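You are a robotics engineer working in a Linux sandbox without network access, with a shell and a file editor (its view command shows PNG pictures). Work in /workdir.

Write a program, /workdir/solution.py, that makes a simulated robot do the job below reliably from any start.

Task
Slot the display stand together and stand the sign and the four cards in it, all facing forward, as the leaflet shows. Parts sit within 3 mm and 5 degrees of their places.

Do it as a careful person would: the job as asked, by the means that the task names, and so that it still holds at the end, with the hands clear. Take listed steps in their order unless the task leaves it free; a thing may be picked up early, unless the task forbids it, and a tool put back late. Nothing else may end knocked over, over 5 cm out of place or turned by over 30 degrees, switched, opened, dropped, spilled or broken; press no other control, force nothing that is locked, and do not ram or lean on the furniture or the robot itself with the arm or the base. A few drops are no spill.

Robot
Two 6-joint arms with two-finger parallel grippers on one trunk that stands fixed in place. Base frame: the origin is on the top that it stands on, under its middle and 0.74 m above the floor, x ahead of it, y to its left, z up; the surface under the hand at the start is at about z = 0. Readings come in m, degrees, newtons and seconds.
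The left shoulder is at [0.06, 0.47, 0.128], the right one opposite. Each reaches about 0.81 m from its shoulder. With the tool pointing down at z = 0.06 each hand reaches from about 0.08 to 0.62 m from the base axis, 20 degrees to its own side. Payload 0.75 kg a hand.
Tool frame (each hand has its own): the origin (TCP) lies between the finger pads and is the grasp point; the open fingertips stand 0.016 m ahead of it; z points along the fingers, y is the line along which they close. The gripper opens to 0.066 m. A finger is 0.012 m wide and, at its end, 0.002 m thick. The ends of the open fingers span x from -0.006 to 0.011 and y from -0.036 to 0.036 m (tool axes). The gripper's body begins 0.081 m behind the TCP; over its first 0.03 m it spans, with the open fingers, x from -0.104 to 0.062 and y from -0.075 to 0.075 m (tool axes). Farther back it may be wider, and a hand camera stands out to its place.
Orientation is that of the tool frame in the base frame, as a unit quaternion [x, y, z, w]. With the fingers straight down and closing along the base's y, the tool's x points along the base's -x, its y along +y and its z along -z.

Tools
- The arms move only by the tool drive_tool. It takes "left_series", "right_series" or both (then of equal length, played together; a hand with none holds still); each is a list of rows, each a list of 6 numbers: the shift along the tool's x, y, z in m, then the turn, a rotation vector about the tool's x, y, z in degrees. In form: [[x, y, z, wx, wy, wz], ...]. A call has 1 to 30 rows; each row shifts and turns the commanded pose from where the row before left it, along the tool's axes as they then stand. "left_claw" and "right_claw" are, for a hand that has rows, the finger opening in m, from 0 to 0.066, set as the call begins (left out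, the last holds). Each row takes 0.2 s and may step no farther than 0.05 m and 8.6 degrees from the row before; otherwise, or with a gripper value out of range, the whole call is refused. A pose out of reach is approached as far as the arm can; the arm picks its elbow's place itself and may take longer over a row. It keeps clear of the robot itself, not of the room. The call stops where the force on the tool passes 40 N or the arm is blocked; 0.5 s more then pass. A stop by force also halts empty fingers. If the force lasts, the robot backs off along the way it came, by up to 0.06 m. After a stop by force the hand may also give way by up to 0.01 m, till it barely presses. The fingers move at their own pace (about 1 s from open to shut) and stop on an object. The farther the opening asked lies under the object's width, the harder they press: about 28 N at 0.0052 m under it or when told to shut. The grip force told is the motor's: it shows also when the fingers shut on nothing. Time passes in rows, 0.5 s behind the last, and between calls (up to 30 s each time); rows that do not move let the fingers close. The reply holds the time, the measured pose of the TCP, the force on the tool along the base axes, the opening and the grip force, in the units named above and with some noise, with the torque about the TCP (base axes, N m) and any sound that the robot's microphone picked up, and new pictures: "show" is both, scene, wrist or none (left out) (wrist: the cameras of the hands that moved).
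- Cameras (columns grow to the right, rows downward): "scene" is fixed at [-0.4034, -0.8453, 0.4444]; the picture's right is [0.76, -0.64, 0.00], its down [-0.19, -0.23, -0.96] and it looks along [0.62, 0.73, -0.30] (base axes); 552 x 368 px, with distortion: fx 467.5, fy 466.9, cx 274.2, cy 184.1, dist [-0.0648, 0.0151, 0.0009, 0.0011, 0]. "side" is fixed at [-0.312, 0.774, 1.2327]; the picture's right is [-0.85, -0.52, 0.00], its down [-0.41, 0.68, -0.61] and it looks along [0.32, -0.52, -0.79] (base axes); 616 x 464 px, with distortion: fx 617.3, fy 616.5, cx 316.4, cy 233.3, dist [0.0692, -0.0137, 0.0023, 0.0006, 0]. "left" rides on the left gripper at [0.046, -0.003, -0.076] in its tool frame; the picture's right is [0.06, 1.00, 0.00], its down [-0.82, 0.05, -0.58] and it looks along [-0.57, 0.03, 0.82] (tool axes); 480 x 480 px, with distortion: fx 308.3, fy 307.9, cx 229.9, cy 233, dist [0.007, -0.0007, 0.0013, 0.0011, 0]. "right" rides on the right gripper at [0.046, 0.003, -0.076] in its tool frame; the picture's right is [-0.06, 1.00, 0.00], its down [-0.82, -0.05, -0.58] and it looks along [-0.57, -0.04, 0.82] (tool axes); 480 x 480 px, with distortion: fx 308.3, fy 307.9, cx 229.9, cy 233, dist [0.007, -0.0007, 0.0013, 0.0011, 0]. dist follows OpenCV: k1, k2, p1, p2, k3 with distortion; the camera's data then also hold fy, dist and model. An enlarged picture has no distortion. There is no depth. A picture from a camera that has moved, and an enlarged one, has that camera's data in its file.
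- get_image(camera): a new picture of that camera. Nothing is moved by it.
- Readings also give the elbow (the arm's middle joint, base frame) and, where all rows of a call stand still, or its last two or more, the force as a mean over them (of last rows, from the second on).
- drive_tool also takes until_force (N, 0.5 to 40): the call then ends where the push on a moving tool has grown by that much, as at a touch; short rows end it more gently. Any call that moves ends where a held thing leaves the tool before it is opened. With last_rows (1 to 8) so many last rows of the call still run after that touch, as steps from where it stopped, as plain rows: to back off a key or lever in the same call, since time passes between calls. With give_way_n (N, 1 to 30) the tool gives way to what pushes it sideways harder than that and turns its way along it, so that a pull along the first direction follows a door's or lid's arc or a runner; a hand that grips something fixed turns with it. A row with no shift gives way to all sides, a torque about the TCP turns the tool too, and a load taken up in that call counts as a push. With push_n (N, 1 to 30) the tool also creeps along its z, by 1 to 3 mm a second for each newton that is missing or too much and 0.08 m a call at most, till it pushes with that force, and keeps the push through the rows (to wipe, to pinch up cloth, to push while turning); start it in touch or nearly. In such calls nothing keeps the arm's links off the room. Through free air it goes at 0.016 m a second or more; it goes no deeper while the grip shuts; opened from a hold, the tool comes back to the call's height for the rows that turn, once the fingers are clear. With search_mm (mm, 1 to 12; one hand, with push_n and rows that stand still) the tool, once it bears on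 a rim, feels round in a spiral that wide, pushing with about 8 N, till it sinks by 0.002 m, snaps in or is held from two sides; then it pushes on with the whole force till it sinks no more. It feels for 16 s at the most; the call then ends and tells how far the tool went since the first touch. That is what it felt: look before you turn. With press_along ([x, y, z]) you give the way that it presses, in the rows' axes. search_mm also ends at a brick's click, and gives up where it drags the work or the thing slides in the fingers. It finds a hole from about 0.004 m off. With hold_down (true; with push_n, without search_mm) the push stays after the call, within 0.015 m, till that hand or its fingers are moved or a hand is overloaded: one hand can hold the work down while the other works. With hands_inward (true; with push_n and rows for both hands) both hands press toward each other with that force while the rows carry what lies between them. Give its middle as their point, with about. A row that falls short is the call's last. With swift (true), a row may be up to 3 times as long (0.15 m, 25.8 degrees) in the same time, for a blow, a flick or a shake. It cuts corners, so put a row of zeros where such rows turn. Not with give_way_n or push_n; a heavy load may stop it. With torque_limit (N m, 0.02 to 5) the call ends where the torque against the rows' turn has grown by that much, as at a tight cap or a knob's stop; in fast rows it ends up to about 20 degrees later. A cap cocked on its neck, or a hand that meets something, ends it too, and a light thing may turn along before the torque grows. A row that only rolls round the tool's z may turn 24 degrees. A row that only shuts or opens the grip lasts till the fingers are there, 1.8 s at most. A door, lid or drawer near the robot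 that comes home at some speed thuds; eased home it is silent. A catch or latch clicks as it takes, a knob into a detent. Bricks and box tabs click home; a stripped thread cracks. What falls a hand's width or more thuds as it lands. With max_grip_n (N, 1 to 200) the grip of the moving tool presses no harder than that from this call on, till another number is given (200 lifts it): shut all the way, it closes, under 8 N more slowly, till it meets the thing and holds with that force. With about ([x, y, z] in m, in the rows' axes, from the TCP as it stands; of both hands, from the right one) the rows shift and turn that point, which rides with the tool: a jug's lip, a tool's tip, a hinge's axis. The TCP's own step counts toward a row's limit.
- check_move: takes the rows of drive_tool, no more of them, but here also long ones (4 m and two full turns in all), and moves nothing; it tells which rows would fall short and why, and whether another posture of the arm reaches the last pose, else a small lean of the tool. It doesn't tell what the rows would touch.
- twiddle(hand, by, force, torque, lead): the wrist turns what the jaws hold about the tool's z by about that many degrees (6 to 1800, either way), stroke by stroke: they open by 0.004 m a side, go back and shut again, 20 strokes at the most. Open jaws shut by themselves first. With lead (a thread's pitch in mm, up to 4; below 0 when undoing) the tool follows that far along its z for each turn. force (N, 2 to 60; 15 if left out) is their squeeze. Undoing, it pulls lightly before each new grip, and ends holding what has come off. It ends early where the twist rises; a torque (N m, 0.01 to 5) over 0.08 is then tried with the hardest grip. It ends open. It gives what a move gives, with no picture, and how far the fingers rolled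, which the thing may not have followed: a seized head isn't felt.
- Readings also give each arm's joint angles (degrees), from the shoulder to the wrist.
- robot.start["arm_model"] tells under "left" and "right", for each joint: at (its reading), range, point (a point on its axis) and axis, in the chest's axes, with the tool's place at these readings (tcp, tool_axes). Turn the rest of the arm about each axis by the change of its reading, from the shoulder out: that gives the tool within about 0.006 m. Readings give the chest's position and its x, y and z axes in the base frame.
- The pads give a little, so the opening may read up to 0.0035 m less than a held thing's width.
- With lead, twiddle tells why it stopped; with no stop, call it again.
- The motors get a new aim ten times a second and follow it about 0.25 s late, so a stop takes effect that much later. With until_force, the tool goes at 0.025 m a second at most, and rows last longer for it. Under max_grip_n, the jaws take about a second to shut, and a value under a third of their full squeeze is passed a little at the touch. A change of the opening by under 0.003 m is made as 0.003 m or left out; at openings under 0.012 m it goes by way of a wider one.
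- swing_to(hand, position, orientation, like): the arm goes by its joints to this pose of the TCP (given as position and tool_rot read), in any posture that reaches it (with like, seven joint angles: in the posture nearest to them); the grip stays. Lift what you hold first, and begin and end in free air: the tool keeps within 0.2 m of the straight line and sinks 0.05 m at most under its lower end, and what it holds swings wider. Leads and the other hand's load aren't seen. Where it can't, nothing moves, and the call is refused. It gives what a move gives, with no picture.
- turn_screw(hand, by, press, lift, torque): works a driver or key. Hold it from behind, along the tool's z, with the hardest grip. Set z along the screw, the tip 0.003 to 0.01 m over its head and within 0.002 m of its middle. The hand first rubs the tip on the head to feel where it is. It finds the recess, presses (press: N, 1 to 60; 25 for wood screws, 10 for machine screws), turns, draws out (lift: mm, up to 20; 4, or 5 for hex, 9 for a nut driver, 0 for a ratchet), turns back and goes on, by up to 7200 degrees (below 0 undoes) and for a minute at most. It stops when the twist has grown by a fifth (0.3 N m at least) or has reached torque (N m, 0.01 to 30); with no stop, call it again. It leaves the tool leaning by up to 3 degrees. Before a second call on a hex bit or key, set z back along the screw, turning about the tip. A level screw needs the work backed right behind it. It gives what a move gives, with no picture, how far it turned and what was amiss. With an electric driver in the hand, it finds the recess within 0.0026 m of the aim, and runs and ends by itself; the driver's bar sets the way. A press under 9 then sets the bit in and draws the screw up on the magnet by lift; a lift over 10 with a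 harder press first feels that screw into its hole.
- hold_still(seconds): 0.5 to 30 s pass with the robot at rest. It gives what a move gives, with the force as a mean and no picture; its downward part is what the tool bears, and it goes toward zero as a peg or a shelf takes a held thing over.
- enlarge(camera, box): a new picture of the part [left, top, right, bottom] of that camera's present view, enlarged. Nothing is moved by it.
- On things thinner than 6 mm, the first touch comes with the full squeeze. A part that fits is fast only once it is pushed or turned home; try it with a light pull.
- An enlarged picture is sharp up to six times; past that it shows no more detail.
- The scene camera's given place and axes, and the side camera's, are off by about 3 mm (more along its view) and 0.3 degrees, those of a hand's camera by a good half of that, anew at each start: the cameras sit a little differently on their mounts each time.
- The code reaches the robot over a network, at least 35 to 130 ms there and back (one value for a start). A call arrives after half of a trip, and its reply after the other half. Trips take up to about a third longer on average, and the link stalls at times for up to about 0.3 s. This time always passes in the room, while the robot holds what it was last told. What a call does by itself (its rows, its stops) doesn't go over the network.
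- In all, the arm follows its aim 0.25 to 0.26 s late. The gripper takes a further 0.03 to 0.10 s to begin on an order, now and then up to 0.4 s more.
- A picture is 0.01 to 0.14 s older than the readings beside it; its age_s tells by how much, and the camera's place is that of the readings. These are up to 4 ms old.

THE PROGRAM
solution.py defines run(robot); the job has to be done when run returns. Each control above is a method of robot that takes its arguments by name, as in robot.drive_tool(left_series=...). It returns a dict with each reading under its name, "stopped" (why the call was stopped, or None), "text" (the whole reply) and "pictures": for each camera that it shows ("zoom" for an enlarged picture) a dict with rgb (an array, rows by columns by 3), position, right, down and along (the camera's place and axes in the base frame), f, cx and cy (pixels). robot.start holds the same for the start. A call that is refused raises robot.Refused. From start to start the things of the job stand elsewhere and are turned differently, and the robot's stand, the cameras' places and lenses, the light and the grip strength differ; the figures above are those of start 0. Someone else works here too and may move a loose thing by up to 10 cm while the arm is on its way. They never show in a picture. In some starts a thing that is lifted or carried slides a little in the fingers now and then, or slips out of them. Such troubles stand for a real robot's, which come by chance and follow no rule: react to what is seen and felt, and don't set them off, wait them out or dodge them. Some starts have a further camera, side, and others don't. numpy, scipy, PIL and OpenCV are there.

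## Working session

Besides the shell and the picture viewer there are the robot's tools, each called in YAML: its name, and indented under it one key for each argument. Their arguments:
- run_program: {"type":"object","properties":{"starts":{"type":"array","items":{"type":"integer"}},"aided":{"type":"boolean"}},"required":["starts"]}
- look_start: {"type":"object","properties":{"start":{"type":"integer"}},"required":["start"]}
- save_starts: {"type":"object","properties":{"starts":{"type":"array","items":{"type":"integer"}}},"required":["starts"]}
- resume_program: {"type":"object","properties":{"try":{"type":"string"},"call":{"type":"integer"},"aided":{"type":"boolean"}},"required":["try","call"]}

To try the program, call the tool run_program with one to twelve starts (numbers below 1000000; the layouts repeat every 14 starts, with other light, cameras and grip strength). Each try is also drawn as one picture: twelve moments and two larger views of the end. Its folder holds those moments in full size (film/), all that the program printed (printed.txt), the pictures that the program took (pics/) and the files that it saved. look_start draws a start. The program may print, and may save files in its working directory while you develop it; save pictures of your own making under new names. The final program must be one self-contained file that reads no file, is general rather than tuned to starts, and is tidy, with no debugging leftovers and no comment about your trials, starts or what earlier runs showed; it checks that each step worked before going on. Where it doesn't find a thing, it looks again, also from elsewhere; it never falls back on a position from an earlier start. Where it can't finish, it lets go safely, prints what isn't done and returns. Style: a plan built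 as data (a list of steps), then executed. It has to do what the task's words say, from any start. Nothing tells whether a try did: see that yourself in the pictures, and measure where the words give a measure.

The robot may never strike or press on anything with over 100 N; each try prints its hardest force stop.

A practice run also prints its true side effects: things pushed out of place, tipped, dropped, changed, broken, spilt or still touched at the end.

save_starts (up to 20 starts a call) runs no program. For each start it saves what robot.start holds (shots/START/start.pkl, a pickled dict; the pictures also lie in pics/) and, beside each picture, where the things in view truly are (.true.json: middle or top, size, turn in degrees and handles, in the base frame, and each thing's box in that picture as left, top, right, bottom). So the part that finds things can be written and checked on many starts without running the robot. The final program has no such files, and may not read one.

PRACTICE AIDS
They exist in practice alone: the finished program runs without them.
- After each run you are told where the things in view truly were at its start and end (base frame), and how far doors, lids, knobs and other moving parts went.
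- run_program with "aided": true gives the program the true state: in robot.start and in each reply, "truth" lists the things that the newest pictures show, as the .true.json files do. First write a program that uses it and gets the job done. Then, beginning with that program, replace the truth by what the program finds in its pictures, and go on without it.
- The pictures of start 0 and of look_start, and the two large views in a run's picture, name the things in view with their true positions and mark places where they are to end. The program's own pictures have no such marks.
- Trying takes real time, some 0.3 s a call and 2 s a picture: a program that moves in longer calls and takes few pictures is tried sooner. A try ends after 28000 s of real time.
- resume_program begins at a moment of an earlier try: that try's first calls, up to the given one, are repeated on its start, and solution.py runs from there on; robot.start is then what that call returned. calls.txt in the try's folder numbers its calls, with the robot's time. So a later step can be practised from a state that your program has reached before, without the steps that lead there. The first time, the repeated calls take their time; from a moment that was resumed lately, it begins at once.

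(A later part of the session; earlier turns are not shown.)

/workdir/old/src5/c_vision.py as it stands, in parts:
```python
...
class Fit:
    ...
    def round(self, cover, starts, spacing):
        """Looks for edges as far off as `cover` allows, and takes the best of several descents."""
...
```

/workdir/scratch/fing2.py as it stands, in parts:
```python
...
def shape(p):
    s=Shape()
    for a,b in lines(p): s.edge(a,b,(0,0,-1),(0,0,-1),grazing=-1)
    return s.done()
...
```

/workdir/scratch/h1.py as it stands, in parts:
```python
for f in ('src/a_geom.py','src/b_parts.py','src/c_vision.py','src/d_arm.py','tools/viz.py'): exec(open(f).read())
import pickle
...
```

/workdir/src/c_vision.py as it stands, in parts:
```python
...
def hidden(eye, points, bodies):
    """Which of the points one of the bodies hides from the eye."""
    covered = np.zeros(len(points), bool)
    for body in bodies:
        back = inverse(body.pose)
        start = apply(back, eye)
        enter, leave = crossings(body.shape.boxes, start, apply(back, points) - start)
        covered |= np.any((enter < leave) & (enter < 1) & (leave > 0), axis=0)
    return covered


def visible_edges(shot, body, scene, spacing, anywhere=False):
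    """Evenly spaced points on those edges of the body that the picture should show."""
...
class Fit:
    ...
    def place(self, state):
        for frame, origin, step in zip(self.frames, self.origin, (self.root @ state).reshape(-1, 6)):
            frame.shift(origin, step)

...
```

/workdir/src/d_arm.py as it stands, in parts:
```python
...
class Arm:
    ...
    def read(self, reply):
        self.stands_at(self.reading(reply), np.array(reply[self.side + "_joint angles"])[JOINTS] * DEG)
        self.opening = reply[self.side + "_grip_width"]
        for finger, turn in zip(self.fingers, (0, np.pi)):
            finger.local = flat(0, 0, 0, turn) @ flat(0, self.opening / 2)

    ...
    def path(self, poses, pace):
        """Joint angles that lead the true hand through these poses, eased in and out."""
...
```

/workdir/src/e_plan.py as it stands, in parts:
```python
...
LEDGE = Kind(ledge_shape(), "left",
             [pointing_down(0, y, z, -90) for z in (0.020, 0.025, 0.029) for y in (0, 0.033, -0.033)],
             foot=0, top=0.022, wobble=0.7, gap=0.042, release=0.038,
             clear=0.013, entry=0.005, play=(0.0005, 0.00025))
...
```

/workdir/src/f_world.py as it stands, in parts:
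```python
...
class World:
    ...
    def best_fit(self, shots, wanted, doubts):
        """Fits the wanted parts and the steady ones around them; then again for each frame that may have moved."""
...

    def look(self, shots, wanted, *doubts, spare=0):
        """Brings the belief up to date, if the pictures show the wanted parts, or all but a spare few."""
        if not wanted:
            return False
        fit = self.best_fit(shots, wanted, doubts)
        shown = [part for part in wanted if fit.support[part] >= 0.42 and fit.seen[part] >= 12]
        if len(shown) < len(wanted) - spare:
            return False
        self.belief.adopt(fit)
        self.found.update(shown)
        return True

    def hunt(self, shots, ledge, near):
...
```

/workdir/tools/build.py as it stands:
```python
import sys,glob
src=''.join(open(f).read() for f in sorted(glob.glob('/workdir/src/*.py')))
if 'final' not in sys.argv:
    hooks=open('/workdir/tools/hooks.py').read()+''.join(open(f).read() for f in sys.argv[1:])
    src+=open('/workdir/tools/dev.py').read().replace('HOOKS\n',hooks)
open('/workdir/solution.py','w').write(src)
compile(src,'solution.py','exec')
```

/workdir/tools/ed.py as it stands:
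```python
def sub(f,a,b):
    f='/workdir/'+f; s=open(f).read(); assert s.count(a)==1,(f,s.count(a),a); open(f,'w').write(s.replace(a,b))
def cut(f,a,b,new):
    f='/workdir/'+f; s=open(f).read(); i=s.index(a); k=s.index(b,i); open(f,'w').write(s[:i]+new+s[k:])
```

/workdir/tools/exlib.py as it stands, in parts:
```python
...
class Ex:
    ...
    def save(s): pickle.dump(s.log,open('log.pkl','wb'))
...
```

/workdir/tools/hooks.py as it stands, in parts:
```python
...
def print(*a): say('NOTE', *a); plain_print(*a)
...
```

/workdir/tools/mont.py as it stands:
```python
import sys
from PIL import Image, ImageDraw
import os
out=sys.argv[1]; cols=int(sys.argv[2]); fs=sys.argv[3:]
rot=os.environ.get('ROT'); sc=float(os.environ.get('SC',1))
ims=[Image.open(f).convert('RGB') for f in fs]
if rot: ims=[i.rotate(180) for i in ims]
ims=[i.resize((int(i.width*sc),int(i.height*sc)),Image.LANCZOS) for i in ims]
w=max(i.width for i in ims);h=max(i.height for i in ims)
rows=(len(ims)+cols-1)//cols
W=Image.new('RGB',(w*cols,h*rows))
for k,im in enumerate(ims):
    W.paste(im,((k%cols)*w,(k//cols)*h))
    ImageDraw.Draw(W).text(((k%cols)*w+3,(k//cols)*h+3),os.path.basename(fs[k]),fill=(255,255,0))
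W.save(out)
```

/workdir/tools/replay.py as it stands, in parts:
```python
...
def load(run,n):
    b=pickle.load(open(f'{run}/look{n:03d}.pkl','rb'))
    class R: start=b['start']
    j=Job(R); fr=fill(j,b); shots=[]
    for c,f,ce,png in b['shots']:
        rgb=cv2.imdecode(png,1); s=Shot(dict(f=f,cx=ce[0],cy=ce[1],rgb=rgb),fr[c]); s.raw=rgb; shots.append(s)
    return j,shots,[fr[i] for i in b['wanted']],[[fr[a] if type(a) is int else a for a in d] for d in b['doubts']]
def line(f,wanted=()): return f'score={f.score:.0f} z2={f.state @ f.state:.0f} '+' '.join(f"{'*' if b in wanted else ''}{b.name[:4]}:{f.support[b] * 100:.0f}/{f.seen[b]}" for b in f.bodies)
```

```bash
cd /workdir && python3 - <<'E'
import sys; sys.path.insert(0,'tools')
from ed import sub
sub('src/c_vision.py','''        covered |= np.any((enter < leave) & (enter < 1) & (leave > 0), axis=0)''','''        covered |= np.any((0 < enter) & (enter < np.minimum(leave, 1)), axis=0)''')
E
cat > scratch/one.py <<'E'
exec(open('/workdir/tools/replay.py').read())
for n in sys.argv[2:]:
    j,shots,wanted,doubts=load(sys.argv[1],int(n)); f=j.world.best_fit(shots,wanted,doubts); print(n,line(f,wanted))
E
python3 scratch/one.py runs/030_start92 23 24
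grep -B9 -A14 "look55 FAIL" runs/030_start82/log.txt | cut -c1-190; python3 tools/mont.py scratch/m.jpg 1 runs/030_start82/look056.jpg runs/030_start90/look038.jpg
```

```text
23 score=129 z2=4 plin:77/38 chee:56/9 chee:67/31 ledg:77/60 *ledg:67/162 ledg:83/127
24 score=167 z2=6 plin:70/66 chee:67/29 chee:65/43 ledg:73/101 *ledg:70/101 ledg:66/124 sign:64/26 yell:63/20 gree:61/20 pink:45/20 purp:47/16
[307]   move right [83.3, 30.4, 169.8] err [4.4, -2.1, 4.9, -0.2, 1.1, -0.2]
[309] look53 OK 0.9s z2=14 plin:71/59 chee:70/33 chee:70/82 *ledg:75/254 ledg:71/137 ledg:69/14 *gree:87/137 mv [0.4, -1.8, -0.3, -0.1, 0.1, 0.1]
[309]   offset [-10.5, -12.6, 29.0, 0.7, -0.0, 0.3] inhand [0.1, -0.7, -0.4, -0.2, 0.0, 0.0]
[310]   move right [94.4, 36.3, 158.5] err [-1.3, -0.2, -0.4, -0.2, -0.3, -0.1]
[311]   move right [95.4, 36.3, 153.5] err [-3.1, -0.5, -3.1, 0.2, -0.8, -0.3]
[313] look54 OK 0.9s z2=5 plin:69/65 chee:69/46 chee:69/73 *ledg:74/229 ledg:73/138 ledg:66/20 *gree:90/145 mv [-0.2, 0.1, -0.1, 0.0, 0.1, 0.0]
[313]   offset [1.3, 3.0, 22.2, 2.7, -0.2, 0.3] inhand [-0.0, -0.6, -0.4, -0.1, 0.1, 0.1]
[315]   line_up [0.4, -0.1, -0.0, -0.0, -0.1, 0.0] z 6.6
[316]   lower [-0.7, -0.7, -0.1, -1.1, 0.2, -0.1] goal z 46.2
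[319] look55 FAIL 0.8s z2=4 plin:71/67 chee:71/49 chee:70/71 *ledg:39/210 ledg:77/133 ledg:64/15 *gree:88/136 mv [-0.1, 0.3, 0.3, 0.0, 0.0, 0.1]
[319] look56 FAIL 1.3s z2=4 plin:71/67 chee:71/49 chee:70/71 *ledg:39/210 ledg:77/133 ledg:64/15 *gree:88/136 mv [-0.1, 0.3, 0.3, 0.0, 0.0, 0.1]
[319] NOTE green card, attempt 1: the green card or the stand is not where it should be
[319] ===== recover
[320]   move right [95.8, 37.6, 174.5] err [-2.2, 1.9, -6.6, -0.0, -0.7, -0.5]
[320] ===== FIND plinth
[321]   move left [170.0, 200.0, 260.0] err [-0.1, -1.5, -0.7, -0.2, -0.0, 0.0]
[322]   gauge left [0.4, 0.7, 1.7, -0.1, 0.1, 0.0] jaws [-0.1, -0.1, -0.1, -0.1, 0.1, 0.1]
[322] look57 OK 0.8s z2=8 *plin:73/48 chee:70/19 *chee:66/40 *ledg:80/74 *ledg:62/49 *ledg:67/50 *sign:44/50 gree:65/30 *purp:60/32 mv [-0.8, -0.1, 0.1, -0.1, 0.2, 0.2]
[323]   move left [-30.0, 190.8, 200.0] err [2.6, -0.5, 2.6, -0.1, 0.3, 0.3]
[324]   move right [83.5, 30.1, 170.3] err [-0.3, -1.5, 1.4, 0.1, -0.1, 0.4]
[326] look58 OK 0.9s z2=6 plin:71/60 chee:68/35 chee:67/82 *ledg:72/246 ledg:74/133 ledg:65/15 *gree:88/138 mv [-0.6, -0.3, 1.0, 0.0, -0.0, 0.1]
[326]   offset [-9.9, -4.8, 33.5, 2.2, -0.2, -0.2] inhand [0.0, -0.6, -0.3, -0.1, 0.1, -0.0]
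[328]   move right [94.4, 35.9, 158.5] err [-0.0, 0.6, 1.0, 0.0, 0.1, 0.1]
[329]   move right [95.4, 36.0, 153.5] err [-1.4, -0.1, -1.8, 0.0, -0.1, -0.0]
```

View /workdir/scratch/m.jpg

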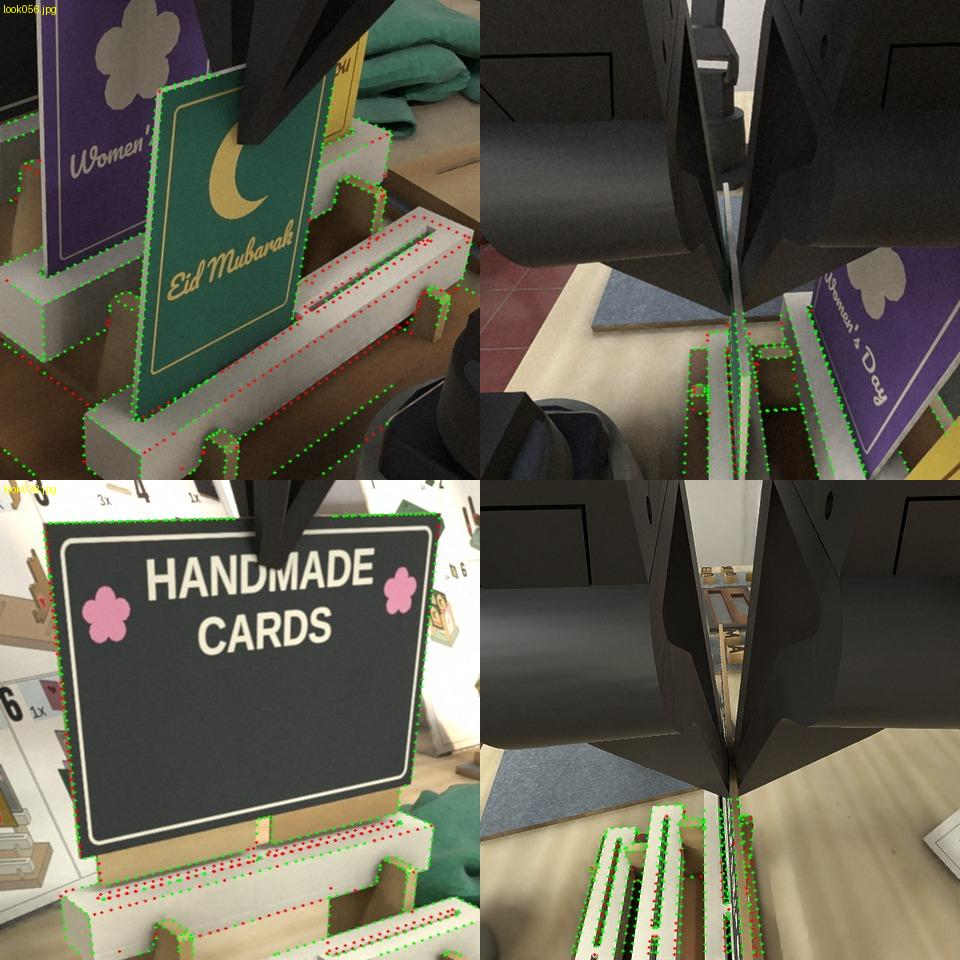

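```bash
cd /workdir && grep "look3[4-9]\|look4[0-4]" runs/030_start90/log.txt | cut -c1-150; python3 - <<'E'
import glob,re,numpy as np
rows=[]
for d in sorted(glob.glob('/workdir/runs/0[23][0-9]_start*')):
    if int(d.split('/')[-1][:3])<26: continue
    v=[]
    for l in open(d+'/log.txt'):
        if ' look' in l and ' OK ' in l:
            v+= [(int(s),n,l.split()[1]) for n,s,c in re.findall(r'\*(\w+):(\d+)/(\d+)',l) if int(c)>=12]
    v.sort(); rows.append((v[0][0],d[-11:],v[:3],np.median([x[0] for x in v])))
rows.sort()
for r in rows[:14]: print(r[1:])
E
```

```text
[187] look34 OK 1.6s z2=10 WIDE plin:83/25 chee:76/28 chee:71/58 ledg:70/79 ledg:58/162 *ledg:62/192 *sign:78/205 mv [-0.0, 0.5, -12.8, 0.2, 0.2, 0.2]
[192] look35 OK 1.1s z2=4 plin:76/24 chee:71/28 chee:75/61 ledg:69/74 ledg:63/156 *ledg:44/241 *sign:75/216 mv [0.3, -0.2, 0.1, 0.0, -0.1, -0.0]
[219] look36 OK 1.2s z2=23 WIDE plin:72/24 chee:70/27 chee:72/61 ledg:69/77 ledg:61/151 *ledg:56/218 *sign:74/220 mv [0.5, 2.1, 0.3, 1.0, 0.1, -0.0]
[225] look37 FAIL 1.1s z2=7 plin:78/25 chee:73/31 chee:72/61 ledg:70/77 ledg:61/161 *ledg:41/216 *sign:80/219 mv [-0.5, 0.1, 0.1, 0.3, 0.1, 0.0]
[225] look38 FAIL 1.7s z2=7 plin:78/25 chee:73/31 chee:72/61 ledg:70/77 ledg:61/161 *ledg:41/216 *sign:80/219 mv [-0.5, 0.1, 0.1, 0.3, 0.1, 0.0]
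[228] look39 OK 0.9s z2=10 WIDE *plin:61/54 *chee:58/22 *chee:58/38 *ledg:72/80 *ledg:68/84 *ledg:75/85 sign:66/59 yell:46/23 gree:49/20 pink:70/22 pu
[232] look40 OK 1.1s z2=22 plin:87/23 chee:79/26 chee:68/56 ledg:69/77 ledg:63/158 *ledg:67/238 *sign:79/206 mv [-0.7, -0.1, -0.5, -0.3, 0.2, -0.0]
[237] look41 OK 1.1s z2=2 plin:79/25 chee:75/33 chee:74/63 ledg:68/82 ledg:59/163 *ledg:57/219 *sign:78/219 mv [0.2, -0.1, 0.3, 0.1, -0.0, -0.0]
[258] look42 OK 1.1s z2=4 WIDE plin:73/26 chee:76/33 chee:71/65 ledg:70/79 ledg:61/170 *ledg:53/206 *sign:81/218 mv [-0.4, 2.4, 0.2, 1.1, 0.1, 0.1]
[263] look43 OK 1.0s z2=19 WIDE plin:74/25 chee:74/31 chee:72/61 ledg:69/78 ledg:57/166 *ledg:44/252 *sign:80/216 mv [0.8, 0.8, 0.2, 0.3, -0.5, -0.1]
[277] look44 OK 1.1s z2=11 plin:60/26 chee:76/32 chee:70/62 ledg:70/82 *ledg:60/184 ledg:73/173 *sign:76/172 mv [-0.6, -0.1, 0.0, -0.0, 0.1, 0.2]
('029_start69', [(42, 'ledg', 'look34'), (55, 'ledg', 'look35'), (55, 'yell', 'look76')], np.float64(71.0))
('026_start50', [(43, 'ledg', 'look79'), (49, 'purp', 'look56'), (55, 'purp', 'look41')], np.float64(71.0))
('029_start77', [(43, 'ledg', 'look53'), (59, 'pink', 'look74'), (60, 'ledg', 'look77')], np.float64(75.0))
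('027_start63', [(44, 'ledg', 'look127'), (45, 'ledg', 'look132'), (46, 'ledg', 'look128')], np.float64(69.0))
('030_start82', [(44, 'sign', 'look57'), (52, 'ledg', 'look88'), (57, 'yell', 'look104')], np.float64(74.0))
('030_start90', [(44, 'ledg', 'look35'), (44, 'ledg', 'look43'), (53, 'ledg', 'look42')], np.float64(71.0))
('026_start14', [(45, 'ledg', 'look18'), (50, 'ledg', 'look21'), (55, 'chee', 'look3')], np.float64(69.0))
('029_start74', [(46, 'yell', 'look84'), (54, 'yell', 'look66'), (55, 'yell', 'look94')], np.float64(75.0))
('027_start55', [(47, 'ledg', 'look34'), (57, 'ledg', 'look3'), (58, 'ledg', 'look32')], np.float64(73.0))
('029_start80', [(47, 'ledg', 'look35'), (49, 'ledg', 'look51'), (53, 'ledg', 'look34')], np.float64(71.0))
('030_start83', [(48, 'yell', 'look73'), (51, 'purp', 'look42'), (56, 'ledg', 'look20')], np.float64(72.0))
('027_start53', [(49, 'pink', 'look57'), (54, 'ledg', 'look20'), (55, 'ledg', 'look25')], np.float64(73.0))
('026_start49', [(50, 'ledg', 'look35'), (54, 'ledg', 'look53'), (58, 'ledg', 'look3')], np.float64(74.0))
('026_start52', [(50, 'ledg', 'look38'), (54, 'yell', 'look71'), (56, 'ledg', 'look44')], np.float64(74.0))
```

```bash
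cd /workdir && cat > scratch/zz.py <<'E'
import sys
exec(open('/workdir/tools/replay.py').read())
def draw(s,bodies,scene,box,k):
    x0,y0,w,h=box
    raw=s.raw[::-1,::-1]; H,W=raw.shape[:2]
    im=cv2.resize(raw[y0:y0+h,x0:x0+w],None,fx=k,fy=k,interpolation=cv2.INTER_CUBIC).copy()
    for b in bodies:
        e=visible_edges(s,b,scene,12)
        for u in e['pixels']:
            u=np.array([W-1,H-1])-u
            cv2.circle(im,tuple(np.int32(np.round(((u-(x0,y0))+.5)*k))),2,(255,0,0) if 'card' in b.name or 'sign' in b.name else (0,170,0),-1)
    return im
rows=[]
for a in sys.argv[1:]:
    run,n=a.split(':')
    j,shots,wanted,doubts=load('/workdir/runs/'+run,int(n))
    f=j.world.best_fit(shots,wanted,doubts); print(n,line(f,wanted)); f.place(f.state)
    rows.append(np.concatenate([draw(shots[0],f.bodies,j.world.scene,(50,320,300,150),3),draw(shots[1],f.bodies,j.world.scene,(190,300,120,150),3)],1))
Image.fromarray(np.concatenate(rows,0)).save('/workdir/scratch/m.jpg',quality=92)
E
python3 scratch/zz.py 030_start90:35 030_start90:41
```

```text
35 score=169 z2=4 plin:76/24 chee:71/28 chee:75/61 ledg:69/74 ledg:63/156 *ledg:44/241 *sign:75/216
41 score=198 z2=2 plin:79/25 chee:75/33 chee:74/63 ledg:68/82 ledg:59/163 *ledg:57/219 *sign:78/219
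```

View /workdir/scratch/m.jpg

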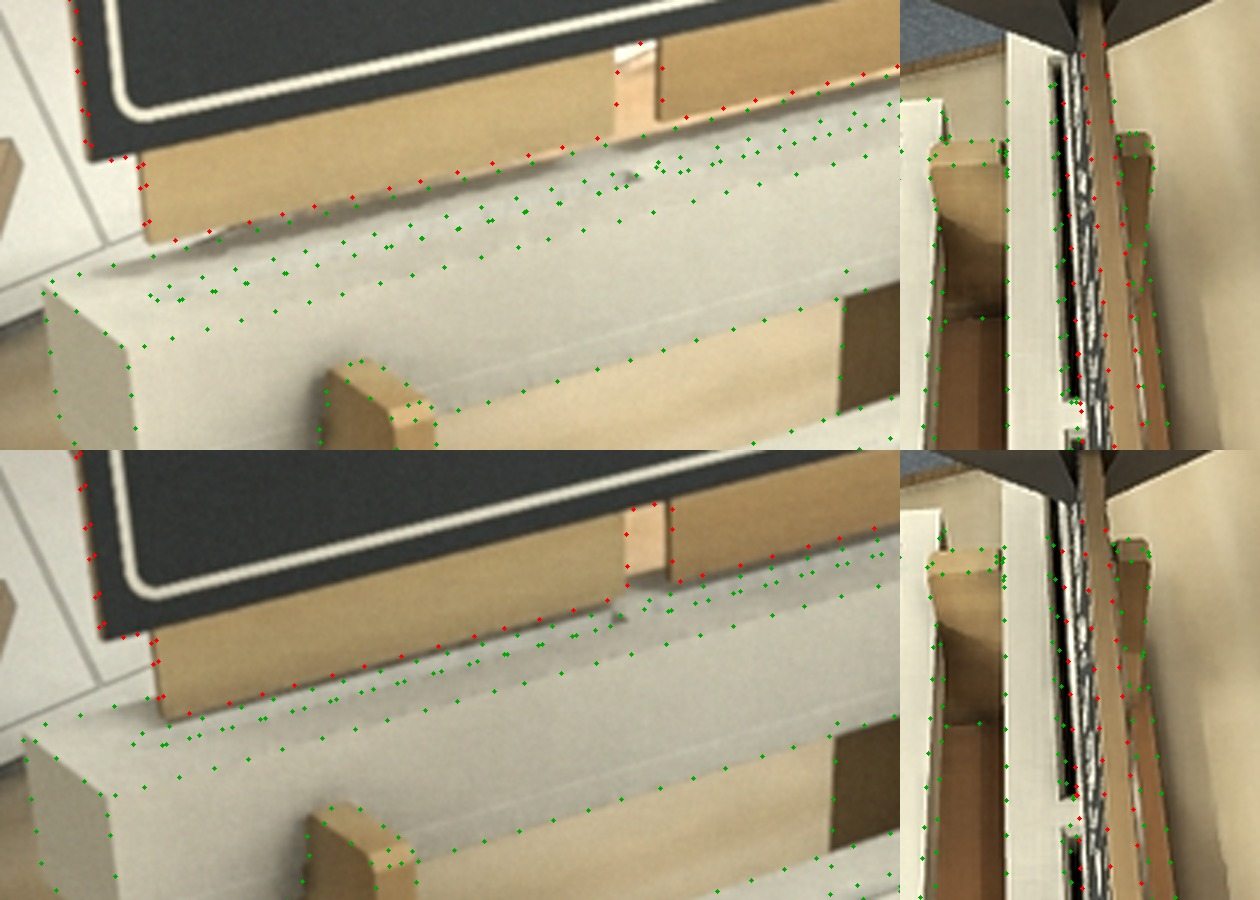

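```bash
cd /workdir && python3 - <<'E'
import sys; sys.path.insert(0,'tools')
from ed import sub
sub('src/f_world.py','''    def look(self, shots, wanted, *doubts, spare=0):
        """Brings the belief up to date, if the pictures show the wanted parts, or all but a spare few."""
        if not wanted:
            return False
        fit = self.best_fit(shots, wanted, doubts)
        shown = [part for part in wanted if fit.support[part] >= 0.42 and fit.seen[part] >= 12]
''','''    def look(self, shots, wanted, *doubts, spare=0):
        """Brings the belief up to date, if the pictures show the wanted parts, or all but a spare few.

        A ledge in the stand may show more faintly: its neighbours vouch for its place.
        """
        if not wanted:
            return False
        fit = self.best_fit(shots, wanted, doubts)
        faint = [part for part in wanted[1:] if part.shape is LEDGE.shape and part.parent is self.plinth]
        shown = [part for part in wanted
                 if fit.support[part] >= (0.33 if part in faint else 0.42) and fit.seen[part] >= 12]
''')
sub('src/f_world.py','''        A ledge in the stand may show more faintly: its neighbours vouch for its place.
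''','''        After the first part, a ledge in the stand may show more faintly: its neighbours vouch for its place.
''')
E
python3 tools/build.py
```

```text
(no output)
```

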